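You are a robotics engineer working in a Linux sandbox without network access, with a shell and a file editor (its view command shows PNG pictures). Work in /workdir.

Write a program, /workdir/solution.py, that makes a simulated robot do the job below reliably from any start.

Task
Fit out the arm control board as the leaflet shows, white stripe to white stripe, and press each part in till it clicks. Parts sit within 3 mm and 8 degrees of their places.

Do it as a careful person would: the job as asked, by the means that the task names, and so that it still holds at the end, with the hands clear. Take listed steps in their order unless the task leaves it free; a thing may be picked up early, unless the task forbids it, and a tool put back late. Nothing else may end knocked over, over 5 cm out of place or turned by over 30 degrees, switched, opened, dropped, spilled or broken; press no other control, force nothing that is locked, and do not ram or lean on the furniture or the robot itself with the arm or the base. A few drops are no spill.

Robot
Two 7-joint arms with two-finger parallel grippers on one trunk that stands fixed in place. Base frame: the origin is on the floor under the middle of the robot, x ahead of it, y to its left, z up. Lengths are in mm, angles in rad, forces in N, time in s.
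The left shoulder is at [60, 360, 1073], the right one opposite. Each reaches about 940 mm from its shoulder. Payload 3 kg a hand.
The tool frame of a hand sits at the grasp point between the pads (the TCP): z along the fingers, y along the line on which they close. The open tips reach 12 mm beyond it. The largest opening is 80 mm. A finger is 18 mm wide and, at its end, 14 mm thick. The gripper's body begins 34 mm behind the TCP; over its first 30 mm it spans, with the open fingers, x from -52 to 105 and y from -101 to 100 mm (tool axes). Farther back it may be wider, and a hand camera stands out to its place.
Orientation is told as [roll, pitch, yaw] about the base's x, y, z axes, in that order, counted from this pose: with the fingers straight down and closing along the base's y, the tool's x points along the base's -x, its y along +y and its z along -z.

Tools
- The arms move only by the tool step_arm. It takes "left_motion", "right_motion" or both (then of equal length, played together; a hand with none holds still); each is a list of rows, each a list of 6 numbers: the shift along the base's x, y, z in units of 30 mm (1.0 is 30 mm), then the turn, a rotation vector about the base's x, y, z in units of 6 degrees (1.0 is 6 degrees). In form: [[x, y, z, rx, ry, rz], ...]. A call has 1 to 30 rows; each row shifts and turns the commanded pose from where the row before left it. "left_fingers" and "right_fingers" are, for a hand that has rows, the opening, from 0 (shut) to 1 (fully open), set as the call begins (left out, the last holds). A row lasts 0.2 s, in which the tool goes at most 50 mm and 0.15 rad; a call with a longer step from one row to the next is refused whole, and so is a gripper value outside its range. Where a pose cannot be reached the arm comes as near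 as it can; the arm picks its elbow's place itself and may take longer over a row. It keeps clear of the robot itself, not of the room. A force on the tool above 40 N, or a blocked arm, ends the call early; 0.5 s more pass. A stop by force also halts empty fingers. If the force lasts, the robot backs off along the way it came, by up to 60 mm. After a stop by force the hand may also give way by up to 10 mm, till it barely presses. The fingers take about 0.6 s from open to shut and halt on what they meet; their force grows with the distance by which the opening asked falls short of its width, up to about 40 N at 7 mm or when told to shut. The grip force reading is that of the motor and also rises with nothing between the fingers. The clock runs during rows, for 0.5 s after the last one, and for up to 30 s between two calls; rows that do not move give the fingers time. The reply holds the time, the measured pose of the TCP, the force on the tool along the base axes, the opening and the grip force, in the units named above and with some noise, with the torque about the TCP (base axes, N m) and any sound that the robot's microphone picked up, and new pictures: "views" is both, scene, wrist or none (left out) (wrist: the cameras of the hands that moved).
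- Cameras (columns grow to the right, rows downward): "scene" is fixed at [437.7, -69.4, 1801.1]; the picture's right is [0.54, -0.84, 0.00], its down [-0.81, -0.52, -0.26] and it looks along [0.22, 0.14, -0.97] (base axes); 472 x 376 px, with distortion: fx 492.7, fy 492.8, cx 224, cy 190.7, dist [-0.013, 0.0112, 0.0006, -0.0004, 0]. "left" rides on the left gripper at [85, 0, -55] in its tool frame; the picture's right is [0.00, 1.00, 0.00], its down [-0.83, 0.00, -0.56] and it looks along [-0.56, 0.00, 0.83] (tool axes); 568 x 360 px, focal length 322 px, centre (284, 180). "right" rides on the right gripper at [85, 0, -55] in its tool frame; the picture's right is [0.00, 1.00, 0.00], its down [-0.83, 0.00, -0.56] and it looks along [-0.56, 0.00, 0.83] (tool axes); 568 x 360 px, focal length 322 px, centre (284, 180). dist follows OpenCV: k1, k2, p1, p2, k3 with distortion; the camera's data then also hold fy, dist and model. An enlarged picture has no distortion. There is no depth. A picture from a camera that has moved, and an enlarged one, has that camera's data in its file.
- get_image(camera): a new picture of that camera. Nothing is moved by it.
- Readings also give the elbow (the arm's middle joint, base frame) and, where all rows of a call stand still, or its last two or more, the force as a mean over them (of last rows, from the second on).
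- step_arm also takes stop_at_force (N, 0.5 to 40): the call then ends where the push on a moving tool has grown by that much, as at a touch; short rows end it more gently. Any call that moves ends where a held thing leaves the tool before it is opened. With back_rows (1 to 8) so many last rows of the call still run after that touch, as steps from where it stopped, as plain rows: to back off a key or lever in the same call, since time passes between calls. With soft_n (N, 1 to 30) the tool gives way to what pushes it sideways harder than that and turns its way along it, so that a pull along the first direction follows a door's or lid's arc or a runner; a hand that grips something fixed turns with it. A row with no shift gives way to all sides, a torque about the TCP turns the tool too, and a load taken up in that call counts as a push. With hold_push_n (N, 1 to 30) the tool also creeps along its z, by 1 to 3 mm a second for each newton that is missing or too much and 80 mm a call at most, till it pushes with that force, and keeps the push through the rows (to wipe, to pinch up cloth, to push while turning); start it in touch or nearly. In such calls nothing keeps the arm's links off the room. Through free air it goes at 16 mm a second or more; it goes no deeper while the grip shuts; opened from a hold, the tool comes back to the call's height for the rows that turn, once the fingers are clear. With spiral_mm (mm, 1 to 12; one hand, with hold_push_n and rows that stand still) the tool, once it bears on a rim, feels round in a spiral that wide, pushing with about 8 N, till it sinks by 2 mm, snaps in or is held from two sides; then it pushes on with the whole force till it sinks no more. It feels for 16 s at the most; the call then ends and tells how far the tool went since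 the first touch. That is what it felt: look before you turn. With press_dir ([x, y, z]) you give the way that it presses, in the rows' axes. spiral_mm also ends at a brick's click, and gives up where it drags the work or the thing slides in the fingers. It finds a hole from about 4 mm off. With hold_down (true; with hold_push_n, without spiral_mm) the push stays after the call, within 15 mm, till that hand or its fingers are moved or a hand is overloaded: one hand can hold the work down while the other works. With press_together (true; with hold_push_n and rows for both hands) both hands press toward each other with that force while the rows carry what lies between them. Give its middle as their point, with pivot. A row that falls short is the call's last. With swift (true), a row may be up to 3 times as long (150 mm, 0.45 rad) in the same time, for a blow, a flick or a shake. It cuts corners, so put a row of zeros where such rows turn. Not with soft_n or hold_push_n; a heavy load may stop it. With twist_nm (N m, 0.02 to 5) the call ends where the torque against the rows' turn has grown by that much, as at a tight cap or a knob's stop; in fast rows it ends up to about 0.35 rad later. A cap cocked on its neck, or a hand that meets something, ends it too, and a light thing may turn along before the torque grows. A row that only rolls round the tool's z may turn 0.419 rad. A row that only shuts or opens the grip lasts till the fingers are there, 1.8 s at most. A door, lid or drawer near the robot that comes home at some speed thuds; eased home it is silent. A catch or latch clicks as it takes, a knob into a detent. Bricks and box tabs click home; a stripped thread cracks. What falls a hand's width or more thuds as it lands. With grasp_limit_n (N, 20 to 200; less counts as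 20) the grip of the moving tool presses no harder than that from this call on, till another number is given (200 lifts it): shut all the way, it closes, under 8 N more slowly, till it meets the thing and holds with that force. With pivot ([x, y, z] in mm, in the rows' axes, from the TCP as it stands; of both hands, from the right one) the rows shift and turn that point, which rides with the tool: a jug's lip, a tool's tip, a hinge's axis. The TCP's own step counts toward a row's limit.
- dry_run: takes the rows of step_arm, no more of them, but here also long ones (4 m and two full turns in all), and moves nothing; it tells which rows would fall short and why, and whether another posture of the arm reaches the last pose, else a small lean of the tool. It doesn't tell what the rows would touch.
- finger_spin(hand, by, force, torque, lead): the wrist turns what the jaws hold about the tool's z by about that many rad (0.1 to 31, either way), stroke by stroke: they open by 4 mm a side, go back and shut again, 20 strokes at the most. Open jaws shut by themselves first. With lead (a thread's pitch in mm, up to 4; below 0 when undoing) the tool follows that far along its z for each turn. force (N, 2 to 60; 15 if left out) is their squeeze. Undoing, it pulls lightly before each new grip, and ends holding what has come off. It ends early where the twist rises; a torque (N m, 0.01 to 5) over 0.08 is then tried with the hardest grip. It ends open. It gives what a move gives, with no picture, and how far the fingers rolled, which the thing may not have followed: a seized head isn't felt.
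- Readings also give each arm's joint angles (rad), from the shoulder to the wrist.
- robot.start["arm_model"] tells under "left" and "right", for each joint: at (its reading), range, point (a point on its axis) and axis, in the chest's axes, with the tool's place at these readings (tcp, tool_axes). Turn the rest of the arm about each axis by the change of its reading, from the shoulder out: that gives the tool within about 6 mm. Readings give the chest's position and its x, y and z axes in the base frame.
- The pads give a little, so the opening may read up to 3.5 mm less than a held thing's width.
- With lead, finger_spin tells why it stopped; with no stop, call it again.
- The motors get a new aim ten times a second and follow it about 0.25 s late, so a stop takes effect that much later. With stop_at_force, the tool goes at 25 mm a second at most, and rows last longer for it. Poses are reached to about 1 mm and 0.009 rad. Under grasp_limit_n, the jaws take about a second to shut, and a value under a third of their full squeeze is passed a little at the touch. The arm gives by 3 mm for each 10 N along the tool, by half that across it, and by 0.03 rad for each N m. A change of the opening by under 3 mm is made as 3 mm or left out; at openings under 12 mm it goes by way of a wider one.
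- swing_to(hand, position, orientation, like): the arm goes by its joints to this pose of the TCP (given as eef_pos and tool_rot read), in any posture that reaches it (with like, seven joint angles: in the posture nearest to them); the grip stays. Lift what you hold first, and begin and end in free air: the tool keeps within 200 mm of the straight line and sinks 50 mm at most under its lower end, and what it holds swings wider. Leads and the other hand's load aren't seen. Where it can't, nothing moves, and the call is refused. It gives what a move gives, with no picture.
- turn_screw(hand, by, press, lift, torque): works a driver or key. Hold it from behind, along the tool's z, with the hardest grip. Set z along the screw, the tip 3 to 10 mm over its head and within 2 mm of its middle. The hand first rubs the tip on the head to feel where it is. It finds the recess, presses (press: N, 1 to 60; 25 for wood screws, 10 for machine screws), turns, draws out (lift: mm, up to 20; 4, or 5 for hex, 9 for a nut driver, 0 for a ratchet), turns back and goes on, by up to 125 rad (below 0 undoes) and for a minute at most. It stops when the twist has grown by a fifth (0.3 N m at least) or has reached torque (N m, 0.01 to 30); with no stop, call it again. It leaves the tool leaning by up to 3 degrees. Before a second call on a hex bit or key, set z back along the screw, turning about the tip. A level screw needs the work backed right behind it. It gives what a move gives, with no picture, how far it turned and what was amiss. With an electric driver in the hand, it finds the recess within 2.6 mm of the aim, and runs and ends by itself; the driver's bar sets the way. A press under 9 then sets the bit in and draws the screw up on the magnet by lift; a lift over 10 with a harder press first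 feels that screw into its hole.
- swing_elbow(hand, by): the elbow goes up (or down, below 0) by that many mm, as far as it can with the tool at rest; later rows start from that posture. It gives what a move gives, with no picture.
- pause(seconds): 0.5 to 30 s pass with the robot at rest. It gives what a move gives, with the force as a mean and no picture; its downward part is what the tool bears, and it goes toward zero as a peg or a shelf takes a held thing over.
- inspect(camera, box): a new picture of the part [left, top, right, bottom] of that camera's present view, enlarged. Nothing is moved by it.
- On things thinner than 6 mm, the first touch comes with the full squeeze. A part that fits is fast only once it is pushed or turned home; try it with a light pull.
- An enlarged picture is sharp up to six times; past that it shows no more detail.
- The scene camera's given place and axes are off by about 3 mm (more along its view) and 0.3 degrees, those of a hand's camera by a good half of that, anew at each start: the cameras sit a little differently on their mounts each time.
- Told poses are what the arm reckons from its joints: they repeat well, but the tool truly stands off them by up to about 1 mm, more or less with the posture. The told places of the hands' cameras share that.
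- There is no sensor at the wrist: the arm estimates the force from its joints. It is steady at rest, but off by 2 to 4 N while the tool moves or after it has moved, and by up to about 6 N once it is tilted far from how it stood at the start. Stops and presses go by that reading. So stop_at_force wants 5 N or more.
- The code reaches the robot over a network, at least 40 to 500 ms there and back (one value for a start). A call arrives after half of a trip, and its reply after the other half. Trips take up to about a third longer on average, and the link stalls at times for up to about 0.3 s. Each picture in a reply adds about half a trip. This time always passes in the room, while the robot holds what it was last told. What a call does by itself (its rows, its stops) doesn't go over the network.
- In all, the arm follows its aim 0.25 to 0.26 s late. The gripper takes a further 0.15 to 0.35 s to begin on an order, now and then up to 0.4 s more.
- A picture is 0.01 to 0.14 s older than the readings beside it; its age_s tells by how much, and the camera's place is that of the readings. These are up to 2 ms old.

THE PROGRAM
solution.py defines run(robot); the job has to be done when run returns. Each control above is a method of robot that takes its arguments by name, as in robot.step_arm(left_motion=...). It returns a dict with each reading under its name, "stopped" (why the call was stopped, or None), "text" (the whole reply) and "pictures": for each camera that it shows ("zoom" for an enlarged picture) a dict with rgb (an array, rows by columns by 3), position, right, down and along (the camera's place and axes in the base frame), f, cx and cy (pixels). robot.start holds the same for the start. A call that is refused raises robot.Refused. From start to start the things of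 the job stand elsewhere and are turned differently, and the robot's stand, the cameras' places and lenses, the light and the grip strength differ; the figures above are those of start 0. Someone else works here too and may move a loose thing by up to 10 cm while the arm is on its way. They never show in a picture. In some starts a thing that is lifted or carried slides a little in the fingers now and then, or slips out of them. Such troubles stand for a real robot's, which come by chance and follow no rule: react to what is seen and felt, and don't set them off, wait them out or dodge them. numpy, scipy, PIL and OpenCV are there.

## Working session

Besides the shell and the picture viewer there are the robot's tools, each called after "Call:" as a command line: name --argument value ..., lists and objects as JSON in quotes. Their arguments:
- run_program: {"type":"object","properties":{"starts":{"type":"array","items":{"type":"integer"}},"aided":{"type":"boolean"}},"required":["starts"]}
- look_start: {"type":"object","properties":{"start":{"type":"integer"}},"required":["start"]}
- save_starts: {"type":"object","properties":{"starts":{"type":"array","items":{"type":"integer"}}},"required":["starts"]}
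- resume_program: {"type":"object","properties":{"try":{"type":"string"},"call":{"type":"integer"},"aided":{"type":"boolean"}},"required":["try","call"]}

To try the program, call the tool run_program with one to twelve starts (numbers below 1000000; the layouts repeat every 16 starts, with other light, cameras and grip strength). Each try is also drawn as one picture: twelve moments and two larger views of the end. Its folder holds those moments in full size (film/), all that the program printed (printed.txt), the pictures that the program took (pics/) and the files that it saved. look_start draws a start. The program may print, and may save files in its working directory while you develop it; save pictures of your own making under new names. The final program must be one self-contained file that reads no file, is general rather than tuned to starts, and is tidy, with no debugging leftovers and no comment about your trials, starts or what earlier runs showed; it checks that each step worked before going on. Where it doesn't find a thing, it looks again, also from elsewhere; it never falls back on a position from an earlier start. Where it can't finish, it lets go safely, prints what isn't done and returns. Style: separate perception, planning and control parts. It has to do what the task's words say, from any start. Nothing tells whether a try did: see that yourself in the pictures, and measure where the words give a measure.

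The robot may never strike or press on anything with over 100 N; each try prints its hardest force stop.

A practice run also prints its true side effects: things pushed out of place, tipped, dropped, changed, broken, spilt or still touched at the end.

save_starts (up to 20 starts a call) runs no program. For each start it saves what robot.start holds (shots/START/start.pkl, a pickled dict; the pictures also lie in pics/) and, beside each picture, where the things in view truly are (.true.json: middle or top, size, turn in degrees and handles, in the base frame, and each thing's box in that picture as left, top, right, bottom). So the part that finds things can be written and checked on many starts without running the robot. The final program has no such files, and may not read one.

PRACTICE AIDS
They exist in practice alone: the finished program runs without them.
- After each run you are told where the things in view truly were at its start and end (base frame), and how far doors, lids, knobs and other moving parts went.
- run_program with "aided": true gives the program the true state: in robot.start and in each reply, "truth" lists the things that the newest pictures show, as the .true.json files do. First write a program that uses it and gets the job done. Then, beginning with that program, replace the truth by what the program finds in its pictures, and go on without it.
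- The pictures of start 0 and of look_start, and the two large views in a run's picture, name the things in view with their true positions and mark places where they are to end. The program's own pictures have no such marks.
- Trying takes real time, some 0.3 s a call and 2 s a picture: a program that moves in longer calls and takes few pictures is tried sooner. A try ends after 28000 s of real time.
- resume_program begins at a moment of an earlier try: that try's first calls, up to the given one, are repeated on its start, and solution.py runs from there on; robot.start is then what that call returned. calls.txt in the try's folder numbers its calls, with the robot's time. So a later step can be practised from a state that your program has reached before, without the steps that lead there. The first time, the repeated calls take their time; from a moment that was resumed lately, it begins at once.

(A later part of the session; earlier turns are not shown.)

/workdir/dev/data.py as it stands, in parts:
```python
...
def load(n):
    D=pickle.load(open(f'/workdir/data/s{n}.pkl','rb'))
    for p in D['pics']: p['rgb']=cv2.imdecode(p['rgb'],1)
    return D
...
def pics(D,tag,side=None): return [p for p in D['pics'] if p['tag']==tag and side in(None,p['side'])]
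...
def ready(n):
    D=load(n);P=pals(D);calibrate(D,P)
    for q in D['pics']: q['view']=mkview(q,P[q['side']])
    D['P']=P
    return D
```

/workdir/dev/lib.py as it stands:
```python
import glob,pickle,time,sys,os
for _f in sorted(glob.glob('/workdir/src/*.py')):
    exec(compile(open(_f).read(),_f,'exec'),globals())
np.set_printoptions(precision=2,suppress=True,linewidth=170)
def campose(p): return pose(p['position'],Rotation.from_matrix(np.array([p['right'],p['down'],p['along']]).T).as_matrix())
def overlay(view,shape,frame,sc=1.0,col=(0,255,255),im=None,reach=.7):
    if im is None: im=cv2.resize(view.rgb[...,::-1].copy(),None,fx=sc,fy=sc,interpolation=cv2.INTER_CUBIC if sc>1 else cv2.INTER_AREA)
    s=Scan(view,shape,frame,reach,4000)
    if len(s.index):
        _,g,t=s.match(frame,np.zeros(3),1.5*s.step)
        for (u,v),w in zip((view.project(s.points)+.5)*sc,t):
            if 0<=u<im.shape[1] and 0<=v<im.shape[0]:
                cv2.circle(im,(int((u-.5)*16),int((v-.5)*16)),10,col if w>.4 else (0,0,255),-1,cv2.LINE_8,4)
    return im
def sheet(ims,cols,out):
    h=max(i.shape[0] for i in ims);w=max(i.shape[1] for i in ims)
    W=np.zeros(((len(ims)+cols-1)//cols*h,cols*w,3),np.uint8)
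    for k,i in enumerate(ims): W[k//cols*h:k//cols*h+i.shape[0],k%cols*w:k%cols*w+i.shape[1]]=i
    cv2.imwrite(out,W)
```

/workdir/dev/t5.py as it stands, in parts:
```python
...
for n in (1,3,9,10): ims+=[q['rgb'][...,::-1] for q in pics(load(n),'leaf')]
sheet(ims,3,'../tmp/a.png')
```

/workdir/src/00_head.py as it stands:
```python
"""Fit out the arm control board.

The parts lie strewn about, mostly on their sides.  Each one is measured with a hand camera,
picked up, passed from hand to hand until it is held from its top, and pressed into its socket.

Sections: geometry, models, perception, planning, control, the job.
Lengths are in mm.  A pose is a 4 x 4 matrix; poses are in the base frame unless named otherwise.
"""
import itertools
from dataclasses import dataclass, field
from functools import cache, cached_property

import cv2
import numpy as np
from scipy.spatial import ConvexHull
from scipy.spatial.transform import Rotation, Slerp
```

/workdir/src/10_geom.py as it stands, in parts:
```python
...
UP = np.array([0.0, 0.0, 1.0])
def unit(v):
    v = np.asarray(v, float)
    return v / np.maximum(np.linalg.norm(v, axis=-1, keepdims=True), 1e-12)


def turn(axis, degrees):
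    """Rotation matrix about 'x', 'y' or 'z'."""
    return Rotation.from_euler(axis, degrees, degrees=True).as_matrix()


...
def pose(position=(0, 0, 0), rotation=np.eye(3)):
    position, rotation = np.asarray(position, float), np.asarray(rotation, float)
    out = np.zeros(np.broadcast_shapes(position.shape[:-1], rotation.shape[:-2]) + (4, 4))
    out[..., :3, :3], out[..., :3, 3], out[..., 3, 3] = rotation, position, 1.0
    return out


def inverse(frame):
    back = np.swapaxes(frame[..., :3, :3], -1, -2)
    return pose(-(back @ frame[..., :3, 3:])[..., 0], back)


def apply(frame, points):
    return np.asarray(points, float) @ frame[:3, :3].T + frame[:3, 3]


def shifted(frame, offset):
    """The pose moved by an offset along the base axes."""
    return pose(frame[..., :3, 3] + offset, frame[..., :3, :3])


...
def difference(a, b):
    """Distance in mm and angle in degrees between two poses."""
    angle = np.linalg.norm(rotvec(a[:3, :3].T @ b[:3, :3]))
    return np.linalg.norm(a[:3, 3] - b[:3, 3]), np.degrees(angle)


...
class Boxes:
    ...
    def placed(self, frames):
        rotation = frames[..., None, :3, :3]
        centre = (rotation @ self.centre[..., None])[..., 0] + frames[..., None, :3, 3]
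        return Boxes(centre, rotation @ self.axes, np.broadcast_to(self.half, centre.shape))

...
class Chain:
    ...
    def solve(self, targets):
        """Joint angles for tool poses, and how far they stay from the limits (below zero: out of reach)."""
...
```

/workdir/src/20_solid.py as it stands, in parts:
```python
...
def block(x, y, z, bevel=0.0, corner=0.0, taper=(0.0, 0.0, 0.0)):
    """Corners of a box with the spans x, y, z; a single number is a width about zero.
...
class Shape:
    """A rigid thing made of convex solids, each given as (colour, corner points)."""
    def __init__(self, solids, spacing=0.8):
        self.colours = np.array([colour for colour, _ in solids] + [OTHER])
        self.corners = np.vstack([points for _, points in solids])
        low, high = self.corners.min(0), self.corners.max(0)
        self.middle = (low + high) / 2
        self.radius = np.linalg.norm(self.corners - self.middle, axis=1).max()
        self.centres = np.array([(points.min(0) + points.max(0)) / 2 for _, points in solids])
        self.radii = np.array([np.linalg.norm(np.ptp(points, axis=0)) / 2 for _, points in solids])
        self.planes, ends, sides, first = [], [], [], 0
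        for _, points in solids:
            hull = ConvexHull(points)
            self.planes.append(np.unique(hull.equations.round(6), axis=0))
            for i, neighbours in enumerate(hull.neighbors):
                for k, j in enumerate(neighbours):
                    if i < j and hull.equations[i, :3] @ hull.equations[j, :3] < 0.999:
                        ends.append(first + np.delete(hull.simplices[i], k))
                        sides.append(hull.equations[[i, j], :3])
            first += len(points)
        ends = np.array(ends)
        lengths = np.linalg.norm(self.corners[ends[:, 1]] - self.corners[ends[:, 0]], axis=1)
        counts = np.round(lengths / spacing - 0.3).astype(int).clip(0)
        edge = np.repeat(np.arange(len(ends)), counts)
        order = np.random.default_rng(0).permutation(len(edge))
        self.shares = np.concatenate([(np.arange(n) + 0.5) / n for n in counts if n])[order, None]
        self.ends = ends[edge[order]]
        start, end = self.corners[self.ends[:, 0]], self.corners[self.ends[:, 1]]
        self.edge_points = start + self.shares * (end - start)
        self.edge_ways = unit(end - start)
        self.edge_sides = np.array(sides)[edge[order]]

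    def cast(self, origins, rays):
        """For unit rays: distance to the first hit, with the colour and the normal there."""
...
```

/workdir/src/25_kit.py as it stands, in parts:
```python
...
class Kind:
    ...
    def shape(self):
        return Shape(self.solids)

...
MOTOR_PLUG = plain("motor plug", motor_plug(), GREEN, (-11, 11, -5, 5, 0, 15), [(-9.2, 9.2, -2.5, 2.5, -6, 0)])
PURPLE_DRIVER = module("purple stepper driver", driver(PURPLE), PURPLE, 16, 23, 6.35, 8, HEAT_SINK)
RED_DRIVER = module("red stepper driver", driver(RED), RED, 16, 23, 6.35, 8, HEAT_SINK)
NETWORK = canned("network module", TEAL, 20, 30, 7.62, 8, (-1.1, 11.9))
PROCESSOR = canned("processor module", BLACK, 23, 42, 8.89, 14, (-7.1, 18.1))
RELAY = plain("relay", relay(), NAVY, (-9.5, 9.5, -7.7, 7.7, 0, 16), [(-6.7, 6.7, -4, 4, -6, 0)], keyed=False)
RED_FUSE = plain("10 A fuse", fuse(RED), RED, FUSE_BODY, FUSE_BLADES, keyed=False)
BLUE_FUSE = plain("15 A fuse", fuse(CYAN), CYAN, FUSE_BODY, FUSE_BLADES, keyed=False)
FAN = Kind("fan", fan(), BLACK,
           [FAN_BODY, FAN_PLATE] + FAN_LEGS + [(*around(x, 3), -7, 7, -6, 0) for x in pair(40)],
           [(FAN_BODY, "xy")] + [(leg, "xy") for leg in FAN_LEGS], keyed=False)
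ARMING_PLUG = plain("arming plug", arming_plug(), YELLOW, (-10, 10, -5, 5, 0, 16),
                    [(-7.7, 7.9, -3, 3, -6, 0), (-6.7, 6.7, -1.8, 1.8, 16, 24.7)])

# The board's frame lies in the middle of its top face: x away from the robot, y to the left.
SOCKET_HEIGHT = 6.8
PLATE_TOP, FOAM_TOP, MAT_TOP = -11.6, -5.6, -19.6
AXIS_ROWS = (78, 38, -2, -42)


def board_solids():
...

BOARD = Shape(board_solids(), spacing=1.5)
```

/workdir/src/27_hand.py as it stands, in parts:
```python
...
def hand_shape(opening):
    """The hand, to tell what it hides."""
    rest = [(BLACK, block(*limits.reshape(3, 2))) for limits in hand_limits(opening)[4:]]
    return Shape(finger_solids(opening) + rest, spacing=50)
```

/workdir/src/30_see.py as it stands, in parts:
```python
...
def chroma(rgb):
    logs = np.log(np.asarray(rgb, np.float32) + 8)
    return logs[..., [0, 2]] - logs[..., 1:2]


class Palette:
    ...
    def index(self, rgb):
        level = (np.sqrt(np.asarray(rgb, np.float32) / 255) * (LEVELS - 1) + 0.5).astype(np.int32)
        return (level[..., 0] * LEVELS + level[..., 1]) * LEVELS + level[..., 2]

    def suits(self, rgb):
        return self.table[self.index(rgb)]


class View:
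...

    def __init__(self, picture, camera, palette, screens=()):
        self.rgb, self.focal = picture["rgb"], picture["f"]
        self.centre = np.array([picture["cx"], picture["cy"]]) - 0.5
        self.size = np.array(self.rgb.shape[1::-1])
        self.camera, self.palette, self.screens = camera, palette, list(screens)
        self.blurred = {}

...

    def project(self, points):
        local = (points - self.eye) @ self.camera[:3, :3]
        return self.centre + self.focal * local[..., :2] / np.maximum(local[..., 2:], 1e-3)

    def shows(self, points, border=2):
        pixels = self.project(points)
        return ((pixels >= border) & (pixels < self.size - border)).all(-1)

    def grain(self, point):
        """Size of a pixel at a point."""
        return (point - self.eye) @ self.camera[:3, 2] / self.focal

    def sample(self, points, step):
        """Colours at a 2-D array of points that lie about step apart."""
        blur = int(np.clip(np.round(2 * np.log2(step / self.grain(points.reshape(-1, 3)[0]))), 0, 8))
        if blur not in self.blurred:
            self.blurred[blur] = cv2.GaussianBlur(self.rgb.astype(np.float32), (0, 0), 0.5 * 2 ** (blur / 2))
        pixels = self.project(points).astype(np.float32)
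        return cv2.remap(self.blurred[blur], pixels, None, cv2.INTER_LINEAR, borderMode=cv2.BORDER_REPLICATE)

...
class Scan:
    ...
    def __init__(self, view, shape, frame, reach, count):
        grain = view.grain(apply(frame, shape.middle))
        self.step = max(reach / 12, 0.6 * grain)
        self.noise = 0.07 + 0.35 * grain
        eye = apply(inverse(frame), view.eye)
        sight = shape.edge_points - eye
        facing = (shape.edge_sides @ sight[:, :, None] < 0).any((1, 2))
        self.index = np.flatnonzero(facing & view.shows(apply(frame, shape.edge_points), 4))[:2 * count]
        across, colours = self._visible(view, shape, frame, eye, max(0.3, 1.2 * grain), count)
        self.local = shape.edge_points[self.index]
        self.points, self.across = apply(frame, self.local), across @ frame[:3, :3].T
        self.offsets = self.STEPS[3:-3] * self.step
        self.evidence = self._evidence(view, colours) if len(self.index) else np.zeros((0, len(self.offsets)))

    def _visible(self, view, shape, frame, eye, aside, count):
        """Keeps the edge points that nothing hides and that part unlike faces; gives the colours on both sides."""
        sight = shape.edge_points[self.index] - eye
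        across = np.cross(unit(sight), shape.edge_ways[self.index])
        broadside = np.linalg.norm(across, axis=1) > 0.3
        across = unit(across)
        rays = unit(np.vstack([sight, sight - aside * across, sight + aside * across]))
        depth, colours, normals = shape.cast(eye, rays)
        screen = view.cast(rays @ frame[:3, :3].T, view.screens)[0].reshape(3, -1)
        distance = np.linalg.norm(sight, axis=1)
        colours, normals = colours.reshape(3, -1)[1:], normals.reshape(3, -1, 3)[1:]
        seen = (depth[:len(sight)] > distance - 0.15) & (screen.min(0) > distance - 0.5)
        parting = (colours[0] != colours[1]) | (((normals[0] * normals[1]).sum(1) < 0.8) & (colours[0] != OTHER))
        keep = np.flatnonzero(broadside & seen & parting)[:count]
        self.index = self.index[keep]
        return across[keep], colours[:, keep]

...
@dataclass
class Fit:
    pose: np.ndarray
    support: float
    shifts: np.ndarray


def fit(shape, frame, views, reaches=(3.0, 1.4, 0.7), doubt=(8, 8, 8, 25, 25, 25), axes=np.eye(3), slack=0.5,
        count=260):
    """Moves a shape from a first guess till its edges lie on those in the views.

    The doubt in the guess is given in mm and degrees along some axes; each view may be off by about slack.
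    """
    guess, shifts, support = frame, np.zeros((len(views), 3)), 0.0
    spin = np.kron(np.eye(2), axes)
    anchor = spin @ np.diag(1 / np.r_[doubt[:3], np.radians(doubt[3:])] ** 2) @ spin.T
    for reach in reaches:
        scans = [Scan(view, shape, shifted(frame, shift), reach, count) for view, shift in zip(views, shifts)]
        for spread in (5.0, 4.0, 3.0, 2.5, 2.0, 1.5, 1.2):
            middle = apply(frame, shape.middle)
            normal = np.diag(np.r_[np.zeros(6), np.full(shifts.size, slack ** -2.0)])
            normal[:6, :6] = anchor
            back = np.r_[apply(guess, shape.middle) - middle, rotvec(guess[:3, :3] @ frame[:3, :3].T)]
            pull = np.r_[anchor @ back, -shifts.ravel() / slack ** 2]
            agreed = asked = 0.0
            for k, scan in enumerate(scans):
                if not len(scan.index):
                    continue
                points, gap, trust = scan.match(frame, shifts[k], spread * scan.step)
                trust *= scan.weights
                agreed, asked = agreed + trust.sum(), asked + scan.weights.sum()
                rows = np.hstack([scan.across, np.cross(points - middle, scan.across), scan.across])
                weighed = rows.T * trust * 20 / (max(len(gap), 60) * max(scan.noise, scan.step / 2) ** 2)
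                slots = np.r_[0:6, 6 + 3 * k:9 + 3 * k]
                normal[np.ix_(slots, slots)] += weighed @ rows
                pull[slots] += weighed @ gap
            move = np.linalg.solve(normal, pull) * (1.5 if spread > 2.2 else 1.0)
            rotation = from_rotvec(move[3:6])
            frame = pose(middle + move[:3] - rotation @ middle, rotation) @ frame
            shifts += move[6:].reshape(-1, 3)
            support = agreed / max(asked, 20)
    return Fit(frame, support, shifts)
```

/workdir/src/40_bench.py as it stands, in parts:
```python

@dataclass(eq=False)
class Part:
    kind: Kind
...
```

```bash
cd /workdir && python - <<'E'
import re
s=open('src/25_kit.py').read()
s=s.replace('''PLATE_TOP, FOAM_TOP, MAT_TOP = -11.6, -5.6, -19.6
AXIS_ROWS = (78, 38, -2, -42)
''','''PLATE_TOP, FOAM_TOP, MAT_TOP, TABLE_TOP = -11.6, -5.6, -19.6, -21.6
AXIS_ROWS = (78, 38, -2, -42)
FOAM_PADS = [(-163, 110, 143.8, 260, MAT_TOP, FOAM_TOP), (-163, 110, -260, -143.8, MAT_TOP, FOAM_TOP),
             (-177.6, -141.8, -55.7, 55.7, MAT_TOP, FOAM_TOP)]
MAT_LIMITS = (-230, 135, -300, 300, TABLE_TOP - 30, MAT_TOP)
TABLE_LIMITS = (-250, 450, -900, 900, TABLE_TOP - 120, TABLE_TOP)
''')
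s=s.replace('''BOARD = Shape(board_solids(), spacing=1.5)''','''def slab(colour, limits):
    return colour, block(*np.reshape(limits, (3, 2)))


BOARD = Shape(board_solids(), spacing=1.5)
PADS = Shape([slab(FOAM, limits) for limits in FOAM_PADS], spacing=4)
GROUND = Shape([slab(MAT, MAT_LIMITS), slab(TABLE, TABLE_LIMITS)], spacing=100)''')
open('src/25_kit.py','w').write(s)
s=open('src/27_hand.py').read()
s=s.replace("[(BLACK, block(*limits.reshape(3, 2))) for limits","[slab(OTHER, limits) for limits")
open('src/27_hand.py','w').write(s)
s=open('src/30_see.py').read()
s=s.replace('''    def __init__(self, picture, camera, palette, screens=()):''','''    def __init__(self, picture, camera, palette, screens=(), ground=()):''')
s=s.replace('''        self.camera, self.palette, self.screens = camera, palette, list(screens)
''','''        self.camera, self.palette, self.screens, self.ground = camera, palette, list(screens), list(ground)
''')
s=s.replace('''    def project(self, points):''','''    def among(self, bodies):
        """The same view, with more things known to be there."""
        view = copy.copy(self)
        view.screens = self.screens + list(bodies)
        return view

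    def project(self, points):''')
s=s.replace('''        self.index = np.flatnonzero(facing & view.shows(apply(frame, shape.edge_points), 4))[:2 * count]
        across, colours = self._visible(view, shape, frame, eye, max(0.3, 1.2 * grain), count)
''','''        shown = np.flatnonzero(facing & view.shows(apply(frame, shape.edge_points), 4))
        self.index, self.length = shown[:count], shape.spacing * max(len(shown) / count, 1)
        across, colours = self._visible(view, shape, frame, eye, max(0.3, 1.2 * grain))
''')
s=s.replace("def _visible(self, view, shape, frame, eye, aside, count):","def _visible(self, view, shape, frame, eye, aside):")
s=s.replace("keep = np.flatnonzero(broadside & seen & parting)[:count]","keep = broadside & seen & parting")
s=s.replace('''class Fit:
    pose: np.ndarray
    support: float
    shifts: np.ndarray
''','''class Fit:
    """A fitted pose, the shift of each view, and the lengths of edge that were looked for and found."""
    pose: np.ndarray
    shifts: np.ndarray
    asked: float
    found: float

    @property
    def support(self):
        return self.found / max(self.asked, 15)
''')
s=s.replace("        count=260):","        count=500):")
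s=s.replace("guess, shifts, support = frame, np.zeros((len(views), 3)), 0.0","guess, shifts = frame, np.zeros((len(views), 3))")
s=s.replace("agreed = asked = 0.0","found = asked = 0.0")
s=s.replace("agreed, asked = agreed + trust.sum(), asked + scan.weights.sum()","found, asked = found + trust.sum() * scan.length, asked + scan.weights.sum() * scan.length")
s=s.replace('''            support = agreed / max(asked, 20)
    return Fit(frame, support, shifts)''','''    return Fit(frame, shifts, asked, found)''')
open('src/30_see.py','w').write(s)
s=open('src/20_solid.py').read()
s=s.replace("        self.colours = np.array([colour","        self.spacing = spacing\n        self.colours = np.array([colour")
open('src/20_solid.py','w').write(s)
s=open('src/00_head.py').read()
s=s.replace("import itertools","import copy\nimport itertools")
s=s.replace("import numpy as np\n","import numpy as np\nfrom numpy.lib.stride_tricks import sliding_window_view\n")
open('src/00_head.py','w').write(s)
E
cat > src/35_recognise.py <<'E'


def mingled_colours():
    """For a surface of each colour, how readily other colours show on it: print, holes, shade."""
    table = np.eye(OTHER + 1, dtype=np.float32)
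    table[LACQUER, [WHITE, BLACK, GOLD, GREEN]] = 0.6, 0.4, 0.2, 0.2
    table[FOAM, BLACK] = 0.15
    table[HOLLOW] = table[BLACK] + table[LACQUER]
    table[OTHER, [SILVER, BLACK, TABLE, LACQUER]] = 1, 1, 1, 0.5
    return table


MINGLED = mingled_colours()


class Patch:
    """A flat grid of points in a view; at each, the log odds of every colour against what is known to be there."""

    def __init__(self, view, frame, half_size, step):
        self.view, self.frame, self.step = view, frame, step
        across, down = np.meshgrid(*(np.arange(-n, n + 1) * step for n in np.round(np.divide(half_size, step))))
        self.points = apply(frame, np.stack([across, down, 0 * down], -1))
        self.rays = unit(self.points - view.eye)
        depth, colour = view.cast(self.rays.reshape(-1, 3), view.screens + view.ground)
        self.depth = np.where(view.shows(self.points), depth.reshape(down.shape), 0)
        spread = 2 * round(1.8 / step) + 1
        expected = cv2.dilate(MINGLED[colour.reshape(down.shape)], np.ones((spread, spread)))
        self.suits = view.palette.suits(view.sample(self.points, step))
        self.odds = np.log((self.suits + 0.04) / ((self.suits * expected).max(2, keepdims=True) + 0.04))
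        self.odds[self.depth < np.linalg.norm(self.points - view.eye, axis=2) - 30] = 0

    @staticmethod
    def facing(view, point, radius, step):
        sight = unit(point - view.eye)
        right = unit(np.cross(view.camera[:3, 1], sight))
        return Patch(view, pose(point, np.column_stack([right, np.cross(sight, right), sight])), (radius, radius), step)

    def covered(self, shape, frame):
        """Rows, columns and colours of the grid points at which a shape at this pose would be seen."""
        eye, sight = apply(inverse(frame), self.view.eye), apply(frame, shape.middle) - self.view.eye
        rows, columns = np.nonzero(self.rays @ sight > np.sqrt(max(sight @ sight - shape.radius ** 2, 0)))
        depth, colours, _ = shape.cast(eye, self.rays[rows, columns] @ frame[:3, :3])
        seen = depth < np.minimum(self.depth[rows, columns] + 1.5, 1e4)
        return rows[seen], columns[seen], colours[seen]


class Gallery:
    """Small pictures of a kind of part from all sides, one layer for each of its colours."""

    HALF, SHIFT, ROLLS, SIDES = 11, 8, 36, 300

    def __init__(self, shape):
        self.step = shape.radius / (self.HALF - 0.2)
        self.colours = np.unique(shape.colours[:-1])
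        height, angle = np.linspace(-1, 1, 2 * self.SIDES + 1)[1::2], np.arange(self.SIDES) * np.pi * (3 - 5 ** 0.5)
        sights = np.column_stack([np.cos(angle), np.sin(angle), height / np.sqrt(1 - height ** 2)])
        sights = unit(sights)
        rights = unit(np.cross(sights, UP))
        self.axes = np.stack([rights, np.cross(sights, rights), sights], -1)
        ticks = np.arange(-self.HALF, self.HALF + 1)
        self.inside = np.hypot(*np.meshgrid(ticks, ticks)) <= self.HALF
        cells = np.stack(np.meshgrid(ticks, ticks), -1)[self.inside]
        spots = (cells[:, None] + np.array([(-1, -3), (3, -1), (1, 3), (-3, 1)]) / 8).reshape(-1, 2) * self.step
        layers = []
        for axes in np.array_split(self.axes, 30):
            origins = shape.middle + spots @ np.swapaxes(axes[..., :2], 1, 2) - 100 * axes[:, None, :, 2]
            seen = shape.cast(origins.reshape(-1, 3), np.repeat(axes[..., 2], len(spots), 0))[1]
            layers.append((seen.reshape(len(axes), -1, 4, 1) == self.colours).mean(2, dtype=np.float32))
        self.pictures = np.concatenate(layers).reshape(self.SIDES, -1)
        self.area = self.pictures.sum(1).max()

    def bound(self, patch):
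        """A score that no match in the patch exceeds."""
        near = np.linalg.norm(patch.points - patch.frame[:3, 3], axis=2) < (self.HALF + self.SHIFT) * self.step
        odds = np.sort(patch.odds[near][:, self.colours].max(1).clip(0))
        return odds[-int(self.area * (self.step / patch.step) ** 2):].sum() * patch.step ** 2

    def match(self, patch):
        """For each roll and side: the rotation of the part, its best score, and where its middle then appears."""
        odds = cv2.GaussianBlur(patch.odds[..., self.colours], (0, 0), 0.4 * self.step / patch.step)
        ticks = np.arange(-self.HALF - self.SHIFT, self.HALF + self.SHIFT + 1)
        grid = np.stack(np.meshgrid(ticks, ticks), -1) * self.step
        shifts = grid[self.HALF:-self.HALF, self.HALF:-self.HALF]
        tried = np.linalg.norm(shifts, axis=2) <= (self.SHIFT + 0.01) * self.step
        rows, columns = (a[:, None] + b for a, b in zip(np.nonzero(tried), np.nonzero(self.inside)))
        windows = rows * len(ticks) + columns
        rolls = turn("z", np.arange(self.ROLLS) * 360 / self.ROLLS)
        scores, places = [], []
        for roll in rolls:
            pixels = (grid @ roll[:2, :2].T / patch.step + len(odds) // 2).astype(np.float32)
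            turned = cv2.remap(odds, pixels, None, cv2.INTER_LINEAR).reshape(len(ticks) ** 2, -1)
            table = turned.take(windows, 0).reshape(len(windows), -1) @ self.pictures.T
            scores.append(table.max(0) * self.step ** 2)
            places.append(apply(patch.frame, shifts[tried][table.argmax(0)] @ roll[:, :2].T))
        rotations = (patch.frame[:3, :3] @ rolls)[:, None] @ np.swapaxes(self.axes, 1, 2)
        return rotations, np.array(scores), np.array(places)

    def nearest(self, patch, rotations):
        """Roll and side under which a patch shows the part at each of these rotations."""
        local = patch.frame[:3, :3].T @ rotations
        side = (local[..., 2, :] @ self.axes[..., 2].T).argmax(-1)
        right = (local @ self.axes[side][..., :1])[..., 0]
        roll = np.round(np.arctan2(right[..., 1], right[..., 0]) / (2 * np.pi) * self.ROLLS).astype(int)
        return roll % self.ROLLS, side


@cache
def gallery(kind):
    return Gallery(kind.shape)


def guesses(kind, patches, count=5):
    """Rough poses of a part in some patches, each with its score, best first."""
    matches = [gallery(kind).match(patch) for patch in patches]
    rotations = matches[0][0].reshape(-1, 3, 3)
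    cells = [gallery(kind).nearest(patch, rotations) for patch in patches]
    total = sum(scores[cell] for (_, scores, _), cell in zip(matches, cells))
    found = []
    for _ in range(count):
        best = total.argmax()
        normal, pull = 0.002 * np.eye(3), 0.002 * patches[0].frame[:3, 3]
        for patch, (_, _, places), (roll, side) in zip(patches, matches, cells):
            ray = unit(places[roll[best], side[best]] - patch.view.eye)
            across = np.eye(3) - np.outer(ray, ray)
            normal, pull = normal + across, pull + across @ patch.view.eye
        middle = np.linalg.solve(normal, pull)
        found.append((total[best], pose(middle - rotations[best] @ kind.shape.middle, rotations[best])))
        total[(rotations * rotations[best]).sum((1, 2)) > 1 + 2 * np.cos(np.radians(35))] = -np.inf
    return found


@dataclass(eq=False)
class Part:
    """A part with its pose; the rest tells how well the pictures bore that out."""
    kind: Kind
    pose: np.ndarray
    score: float = 0.0
    support: float = 0.0
    likeness: float = 0.0
    area: float = 0.0

    @property
    def middle(self):
        return apply(self.pose, self.kind.shape.middle)

    @property
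    def boxes(self):
        return self.kind.boxes.placed(self.pose)

    @property
    def body(self):
        return self.kind.shape, self.pose


def measure(kind, guess, patches, **options):
    """Fits a part to the edges in some patches, and scores it by edges and colours."""
    fitted = fit(kind.shape, guess, [patch.view for patch in patches], **options)
    score, area, alike = 6 * (fitted.found - 0.35 * fitted.asked), 0.0, 0.0
    for patch, shift in zip(patches, fitted.shifts):
        cells = patch.covered(kind.shape, shifted(fitted.pose, shift))
        score += patch.odds[cells].sum() * patch.step ** 2
        alike += patch.suits[cells].sum() * patch.step ** 2
        area += len(cells[0]) * patch.step ** 2
    return Part(kind, fitted.pose, score, fitted.support, alike / max(area, 1), area / len(patches))


def turned_over(part):
    """Poses that fill about the same room as that of a part."""
    kind = part.kind
    turns = [turn("x", 180)] + [turn(axis, 180) for axis in "yz" if kind.keyed]
    if kind is RELAY:
        turns += [turn("z", 90), turn("x", 90), turn("x", -90)]
    middle = kind.shape.middle
    return [part.pose @ pose(middle - rotation @ middle, rotation) for rotation in turns]


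def recognise(views, point, kinds):
    """The part of one of these kinds that best explains the views around a point."""
    patches = {}
    for large in {kind is FAN for kind in kinds}:
        patches[large] = [Patch.facing(view, point, *((90, 1.2) if large else (44, 0.55))) for view in views]
    bounds = {kind: sum(gallery(kind).bound(patch) for patch in patches[kind is FAN]) for kind in kinds}
    rough = []
    for kind in sorted(kinds, key=bounds.get, reverse=True):
        if bounds[kind] > max([100] + [0.9 * score for score, _, _ in rough]):
            rough += [(score, kind, guess) for score, guess in guesses(kind, patches[kind is FAN])]
    rough = sorted(rough, key=lambda entry: -entry[0])[:8]
    parts = []
    for score, kind, guess in rough:
        if score > max(0.6 * rough[0][0], 50):
            reaches = (8, 3.5, 1.5, 0.8) if kind is FAN else (3, 1.5, 0.8)
            parts.append(measure(kind, guess, patches[kind is FAN], reaches=reaches))
    if not parts:
        return None
    best = max(parts, key=lambda part: part.score)
    parts += [measure(best.kind, guess, patches[best.kind is FAN]) for guess in [best.pose] + turned_over(best)]
    recognise.parts=parts;recognise.rough=rough
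    return max(parts, key=lambda part: part.score)
E
python - <<'E'
s=open('/workdir/src/40_bench.py').read()
s=s[s.index('@dataclass\nclass Bench'):]
open('/workdir/src/40_bench.py','w').write('\n\n'+s)
s=open('/workdir/src/25_kit.py').read()
s=s.replace('''
# The board's frame''','''KINDS = (MOTOR_PLUG, PURPLE_DRIVER, RED_DRIVER, NETWORK, PROCESSOR, RELAY, RED_FUSE, BLUE_FUSE, FAN, ARMING_PLUG)

# The board's frame''')
open('/workdir/src/25_kit.py','w').write(s)
s=open('/workdir/src/00_head.py').read()
s=s.replace("from numpy.lib.stride_tricks import sliding_window_view\n","")
open('/workdir/src/00_head.py','w').write(s)
E
cd dev && cat >> data.py <<'E'
BOARDS=pickle.load(open('/workdir/data/boards.pkl','rb'))
def scene(n):
    D=ready(n); T=pose(np.r_[np.round((BOARDS[n][:2,3]-(45,35))/50)*50+(45,35),762.0]); D['T']=T
    for q in D['pics']: q['view'].screens+=[(BOARD,T),(PADS,T)]; q['view'].ground=[(GROUND,T)]
    G={}
    for q in D['pics']:
        if 'truth' in q: G.setdefault(tuple(q['truth']['centre']),dict(t=q['truth'],near=[],far=[]))[q['tag']].append(q['view'])
    D['G']=list(G.values()); return D
E
cat > t7.py <<'E'
from data import *
t0=time.time()
for k in KINDS: gallery(k)
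print('gallery',time.time()-t0)
for n in map(int,sys.argv[1:]):
    D=scene(n); ims=[]; rng=np.random.default_rng(n); out=[]
    for g in D['G']:
        t=g['t']; c=np.array(t['centre']); t0=time.time()
        p=recognise(g['near'],np.r_[c[:2]+rng.normal(0,2.5,2),752],KINDS)
        if p is None: print(n,t['name'],'NONE'); continue
        rest=[q.score for q in recognise.parts if q.kind is not p.kind or difference(q.pose,p.pose)[1]>20 and (p.kind.keyed or difference(q.pose@pose(rotation=turn('z',180)),p.pose)[1]>20)]
        print(n,len(out),t['name'][:12].ljust(12),p.kind.name[:14].ljust(14),p.middle-c,f'sc {p.score:.0f} next {max(rest+[0]):.0f} sup {p.support:.2f} like {p.likeness:.2f} tilt {np.degrees(np.arccos(p.pose[2,2])):.0f}/{t["tilt"]} t {time.time()-t0:.1f}')
        out.append((p.kind.name,p.pose))
        for v in g['near']:
            im=overlay(v,p.kind.shape,p.pose,1); u,w=v.project(p.middle).astype(int); r=int(p.kind.shape.radius*1.25/v.grain(p.middle))
            ims.append(cv2.resize(cv2.getRectSubPix(im,(2*r,2*r),(int(u),int(w))),(210,210),interpolation=cv2.INTER_AREA))
    sheet(ims,8,f'../tmp/r{n}.png'); pickle.dump(out,open(f'../data/poses{n}.pkl','wb'))
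E
OPENBLAS_NUM_THREADS=1 python t7.py 0
```

```text
gallery 3.0148963928222656
0 0 arming plug  arming plug    [ 0.86  0.22 -1.35] sc 3197 next 2802 sup 0.69 like 0.73 tilt 82/82 t 0.7
0 1 blade fuse   15 A fuse      [-0.31  0.22 -0.15] sc 1188 next 631 sup 0.64 like 0.63 tilt 91/90 t 0.9
0 2 plug-in rela relay          [-5.21  0.36 -3.3 ] sc 2857 next 2831 sup 0.62 like 0.85 tilt 57/123 t 0.6
0 3 processor mo processor modu [-0.63  0.61 -1.32] sc 6166 next 3780 sup 0.70 like 0.80 tilt 0/0 t 1.6
0 4 network modu network module [-0.66  0.81 -1.27] sc 4554 next 966 sup 0.69 like 0.87 tilt 1/0 t 1.0
0 5 stepper driv purple stepper [-0.22 -0.58 -0.17] sc 3947 next 3087 sup 0.67 like 0.86 tilt 97/97 t 0.9
0 6 motor plug   motor plug     [-0.54 -0.61  0.59] sc 3639 next 3161 sup 0.67 like 0.89 tilt 89/90 t 0.8
0 7 stepper driv purple stepper [-0.31 -0.44  0.04] sc 4254 next 2778 sup 0.70 like 0.90 tilt 97/97 t 0.8
0 8 motor plug   motor plug     [-0.6  -0.31  0.72] sc 3346 next 2816 sup 0.65 like 0.85 tilt 89/90 t 0.7
0 9 stepper driv red stepper dr [0.37 0.54 0.22] sc 2998 next 2053 sup 0.64 like 0.51 tilt 97/97 t 1.6
0 10 motor plug   motor plug     [ 1.3   0.18 -0.41] sc 2528 next 2423 sup 0.47 like 0.88 tilt 92/90 t 0.7
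0 11 stepper driv purple stepper [ 1.36 -0.38 -0.93] sc 3905 next 2423 sup 0.68 like 0.89 tilt 98/97 t 0.9
0 12 motor plug   motor plug     [ 0.98 -0.48  0.5 ] sc 3731 next 3024 sup 0.68 like 0.87 tilt 90/90 t 0.7
0 13 blade fuse   10 A fuse      [ 1.15 -1.12  1.03] sc 2155 next 315 sup 0.69 like 0.68 tilt 90/90 t 0.8
0 14 plug-in rela relay          [ 0.9  -0.16 -0.33] sc 2537 next 2419 sup 0.59 like 0.86 tilt 85/90 t 0.7
0 15 cooling fan  fan            [ 0.99  0.65 -0.11] sc 8806 next 5187 sup 0.77 like 0.93 tilt 1/1 t 0.8
```

View /workdir/tmp/r0.png

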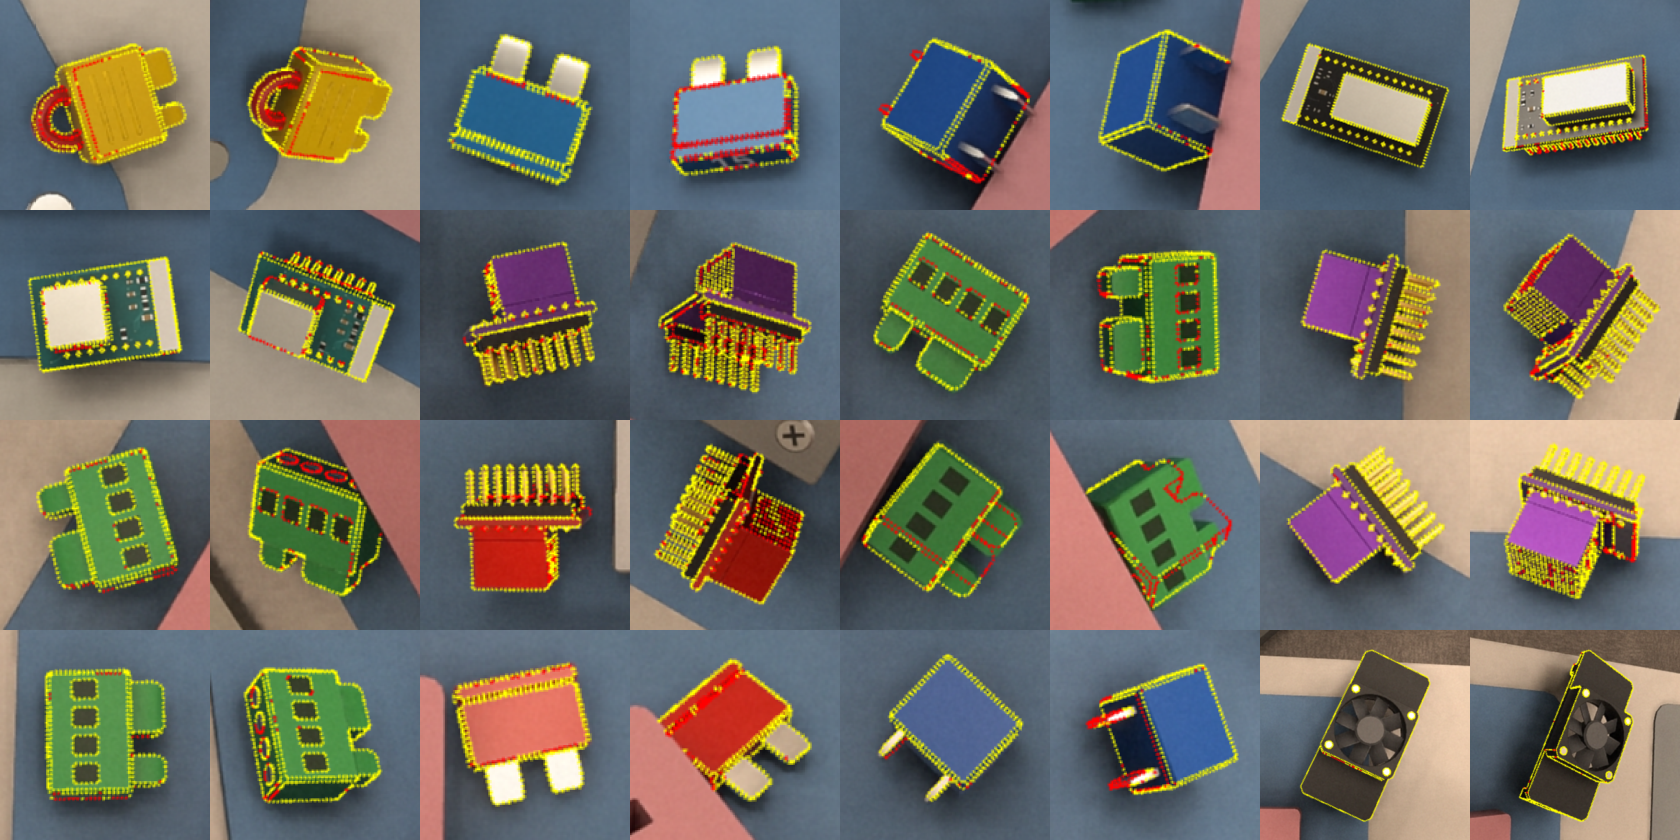

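```bash
cd /workdir/dev && export OPENBLAS_NUM_THREADS=1 && (python t7.py 1 2 3 4 5 6 7 > ../tmp/o1.txt & python t7.py 8 9 10 11 12 13 14 15 > ../tmp/o2.txt; wait); cat > bad.py <<'E'
import re,sys,numpy as np
n=b=0;E=[]
for l in sys.stdin:
    m=re.search(r'\[(.*)\] sc (\S+) next (\S+).*tilt (\d+)/(\d+)',l)
    if not m:
        if 'NONE' in l: print(l.strip())
        continue
    e=np.array(m[1].split(),float); n+=1
    if np.abs(e).max()>2.6 or abs(int(m[4])-int(m[5]))>6: print(l.strip()); b+=1
    else: E.append(e)
print(n,b,np.mean(E,0),np.std(E,0))
E
cat ../tmp/o1.txt ../tmp/o2.txt | python bad.py
```

```text
1 8 stepper driv purple stepper [-1.12  1.17 -2.89] sc 3780 next 3439 sup 0.66 like 0.87 tilt 97/97 t 0.7
4 7 plug-in rela relay          [-5.22 -1.76 -1.  ] sc 3053 next 3029 sup 0.69 like 0.94 tilt 87/90 t 0.6
6 4 plug-in rela relay          [ 2.51 -4.53 -3.51] sc 2521 next 2471 sup 0.60 like 0.79 tilt 50/130 t 0.6
7 9 stepper driv purple stepper [-0.09 -1.92 -3.85] sc 2957 next 2274 sup 0.56 like 0.84 tilt 96/97 t 0.8
10 8 stepper driv purple stepper [-1.48  0.11 -3.04] sc 2702 next 2628 sup 0.58 like 0.77 tilt 102/102 t 0.9
12 3 blade fuse   15 A fuse      [ 0.34  0.16 -0.61] sc 1118 next 661 sup 0.58 like 0.63 tilt 98/90 t 0.8
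14 3 blade fuse   fan            [36.   22.19 18.31] sc 9180 next 7298 sup 0.73 like 0.93 tilt 180/90 t 0.6
14 13 plug-in rela relay          [-0.04  4.48 -3.87] sc 2984 next 2911 sup 0.66 like 0.86 tilt 57/124 t 0.6
15 4 plug-in rela relay          [ 1.45 -3.75 -1.83] sc 2603 next 2158 sup 0.56 like 0.87 tilt 57/123 t 0.6
240 9 [0.0391342  0.12402597 0.07541126] [0.57917925 0.64073806 0.73416306]
```

```bash
cd /workdir/dev && export OPENBLAS_NUM_THREADS=1 && sed -i 's/TABLE_TOP = -11.6, -5.6, -19.6, -21.6/TABLE_TOP = -11.7, -6.0, -20.0, -22.0/' ../src/25_kit.py && cat > t8.py <<'E'
from data import *
K={k.name:k for k in KINDS}; S={}
rng=np.random.default_rng(0)
for n in range(16):
    D=scene(n); PS=pickle.load(open(f'../data/poses{n}.pkl','rb'))
    lev={}
    for s in('left','right'):
        r=np.vstack([cv2.blur(q['rgb'],(5,5))[::4,::4].reshape(-1,3) for q in pics(D,'wide',s)])*D['P'][s].gains
        m=np.linalg.norm(chroma(r)-(-.29,.27),axis=1)<.06; lev[s]=np.median(r[m,1])
        print(n,s,round(lev[s]),end='; ')
    parts=[Part(K[a],b) for a,b in PS]
    for g,p in zip(D['G'],parts):
        if np.abs(p.middle-g['t']['centre']).max()>2.2 or abs(np.degrees(np.arccos(p.pose[2,2]))-g['t']['tilt'])>6: continue
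        for v in g['near']+g['far']:
            side='left' if v.palette is D['P']['left'] else 'right'
            v=v.among([q.body for q in parts if q is not p])
            f=fit(p.kind.shape,p.pose,[v],reaches=(2,1),doubt=(.1,.1,.1,.5,.5,.5),slack=1.5)
            pa=Patch.facing(v,p.middle,p.kind.shape.radius+12,.3 if p.kind is not FAN else .8)
            _,bg=v.cast(pa.rays.reshape(-1,3),v.screens+v.ground); bg=bg.reshape(pa.depth.shape); 
            _,oth=v.cast(pa.rays.reshape(-1,3),v.screens[:2]+v.screens[4:]); d2=_.reshape(bg.shape)
            lab=bg.copy(); lab[(pa.depth==0)|(d2<1e4)]=OTHER; r,c,col=pa.covered(p.kind.shape,shifted(f.pose,f.shifts[0])); lab[r,c]=col; own=np.zeros(lab.shape,bool); own[r,c]=1
            rgb=v.sample(pa.points,.55)*v.palette.gains
            for c in np.unique(lab):
                for o in(0,1):
                    m=((lab==c)&(own==o)).astype(np.uint8); k=1 if c==GOLD else 3 if o else 11
                    x=rgb[cv2.erode(m,np.ones((k,k)))>0]
                    if len(x): x=x[rng.choice(len(x),max(1,len(x)//(12 if o else 100)))]; S.setdefault((int(c),o,p.kind.name if o else ''),[]).append(np.c_[x,np.full(len(x),lev[side])])
pickle.dump({k:np.vstack(v) for k,v in S.items()},open('../data/pix.pkl','wb'))
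E
python t8.py; cat > t9.py <<'E'
from data import *
S=pickle.load(open('../data/pix.pkl','rb'))
N='MAT FOAM TABLE STEEL LACQUER BLACK WHITE SILVER GOLD GREEN TEAL PURPLE RED YELLOW CYAN NAVY HOLLOW OTHER'.split()
G={}
for (c,o,k),x in S.items():
    if c<HOLLOW and len(x)>500: G.setdefault((c,o),[]).append(x)
ims=[]
for (c,o),x in sorted(G.items()):
    x=np.vstack(x); t=chroma(x[:,:3]); val=np.log((x[:,:3].max(1)+8)/(x[:,3]+8)); m=np.median(t,0); d=m/np.linalg.norm(m) if np.linalg.norm(m)>.1 else np.array([1.,0])
    def h(a,b,ra,rb):
        H=np.histogram2d(b,a,(190,190),(rb,ra))[0][::-1]; H=cv2.GaussianBlur(H,(0,0),.8); im=cv2.applyColorMap((np.sqrt(H/H.max())**.8*255).astype(np.uint8),cv2.COLORMAP_INFERNO)
        for z in np.arange(-2,2.1,.5):
            u=int((z-ra[0])/(ra[1]-ra[0])*190); w=int(190-(z-rb[0])/(rb[1]-rb[0])*190); col=(0,200,0) if z==0 else (90,90,90)
            if 0<=u<190: im[::4,u]=col
            if 0<=w<190: im[w,::4]=col
        return im
    im=np.hstack([h(t[:,0],t[:,1],(-2,2),(-2.2,1.8)),h(t@d,val,(-.4,2.2),(-2,1.3))]); im[:,-2:]=255; im[-2:]=255
    cv2.putText(im,N[c]+str(o),(3,14),0,.5,(255,255,255)); ims.append(im)
sheet(ims,4,'../tmp/a.png')
E
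python t9.py
```

```text
0 left 106; 0 right 100; 1 left 85; 1 right 93; 2 left 87; 2 right 102; 3 left 79; 3 right 101; 4 left 92; 4 right 111; 5 left 101; 5 right 135; 6 left 90; 6 right 99; 7 left 114; 7 right 105; 8 left 111; 8 right 118; 9 left 92; 9 right 119; 10 left 88; 10 right 101; 11 left 91; 11 right 109; 12 left 99; 12 right 110; 13 left 109; 13 right 123; 14 left 82; 14 right 93; 15 left 83; 15 right 88; 
```

View /workdir/tmp/a.png

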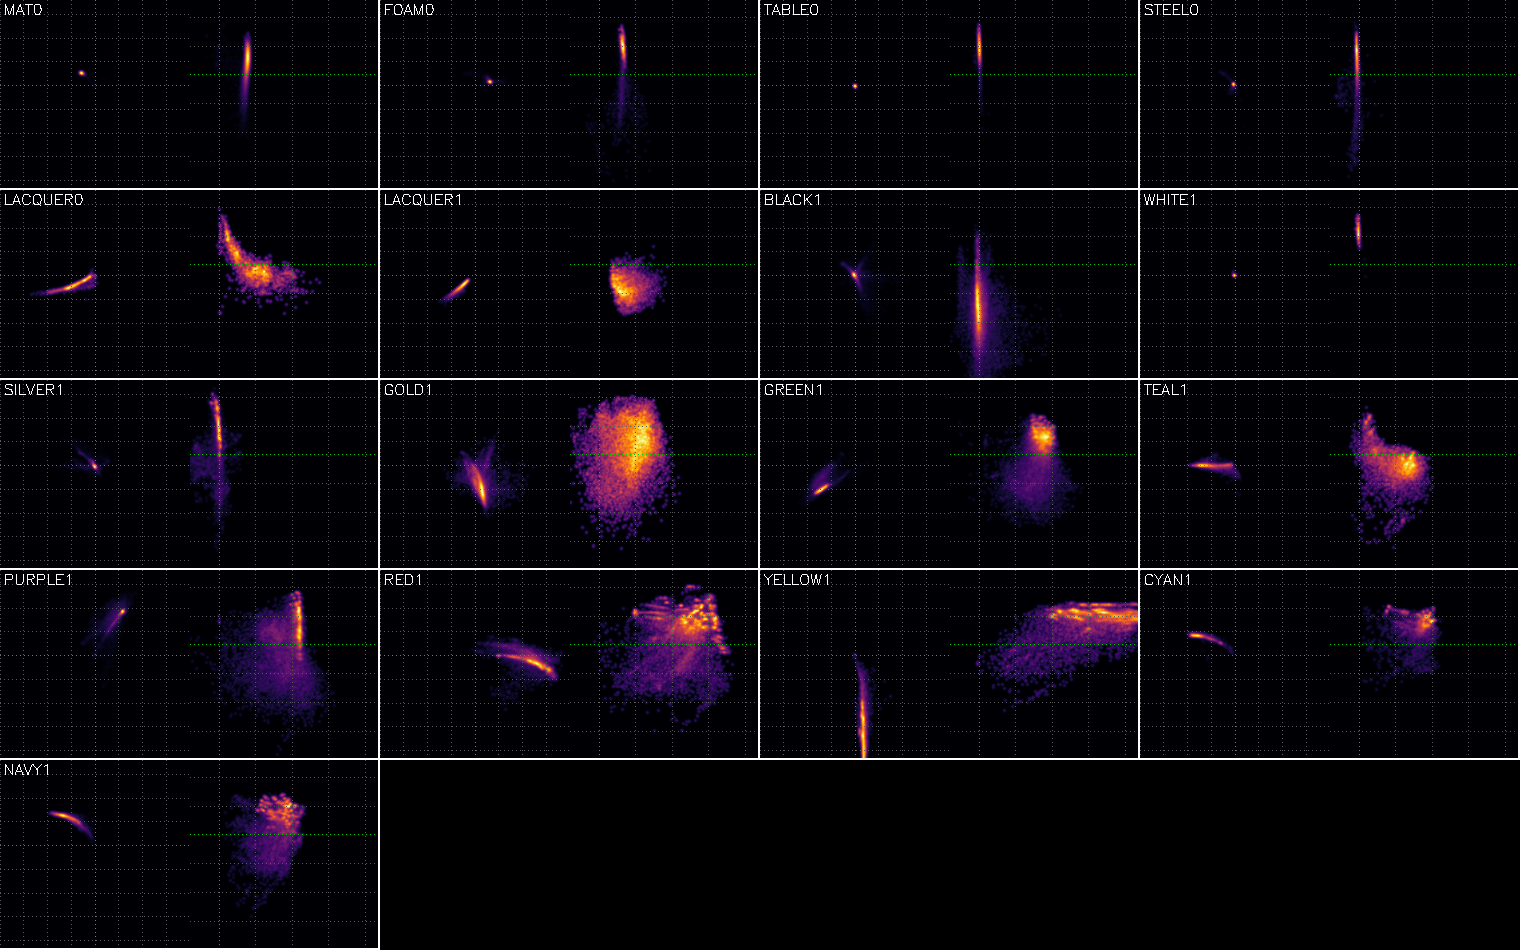

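```bash
cd /workdir/dev && cat > pick.py <<'E'
import sys,cv2,numpy as np
from lib import sheet
ims=[]
for a in sys.argv[1:]:
    n,k=map(int,a.split(':')); im=cv2.imread(f'../tmp/r{n}.png'); i=im[k//4*210:k//4*210+210,k%4*420:k%4*420+420].copy(); cv2.putText(i,a,(3,14),0,.5,(255,255,255)); ims.append(i)
sheet(ims,4,'../tmp/a.png')
E
python pick.py 1:8 4:7 6:4 7:9 10:8 12:3 14:3 14:13 15:4
```

```text
(no output)
```

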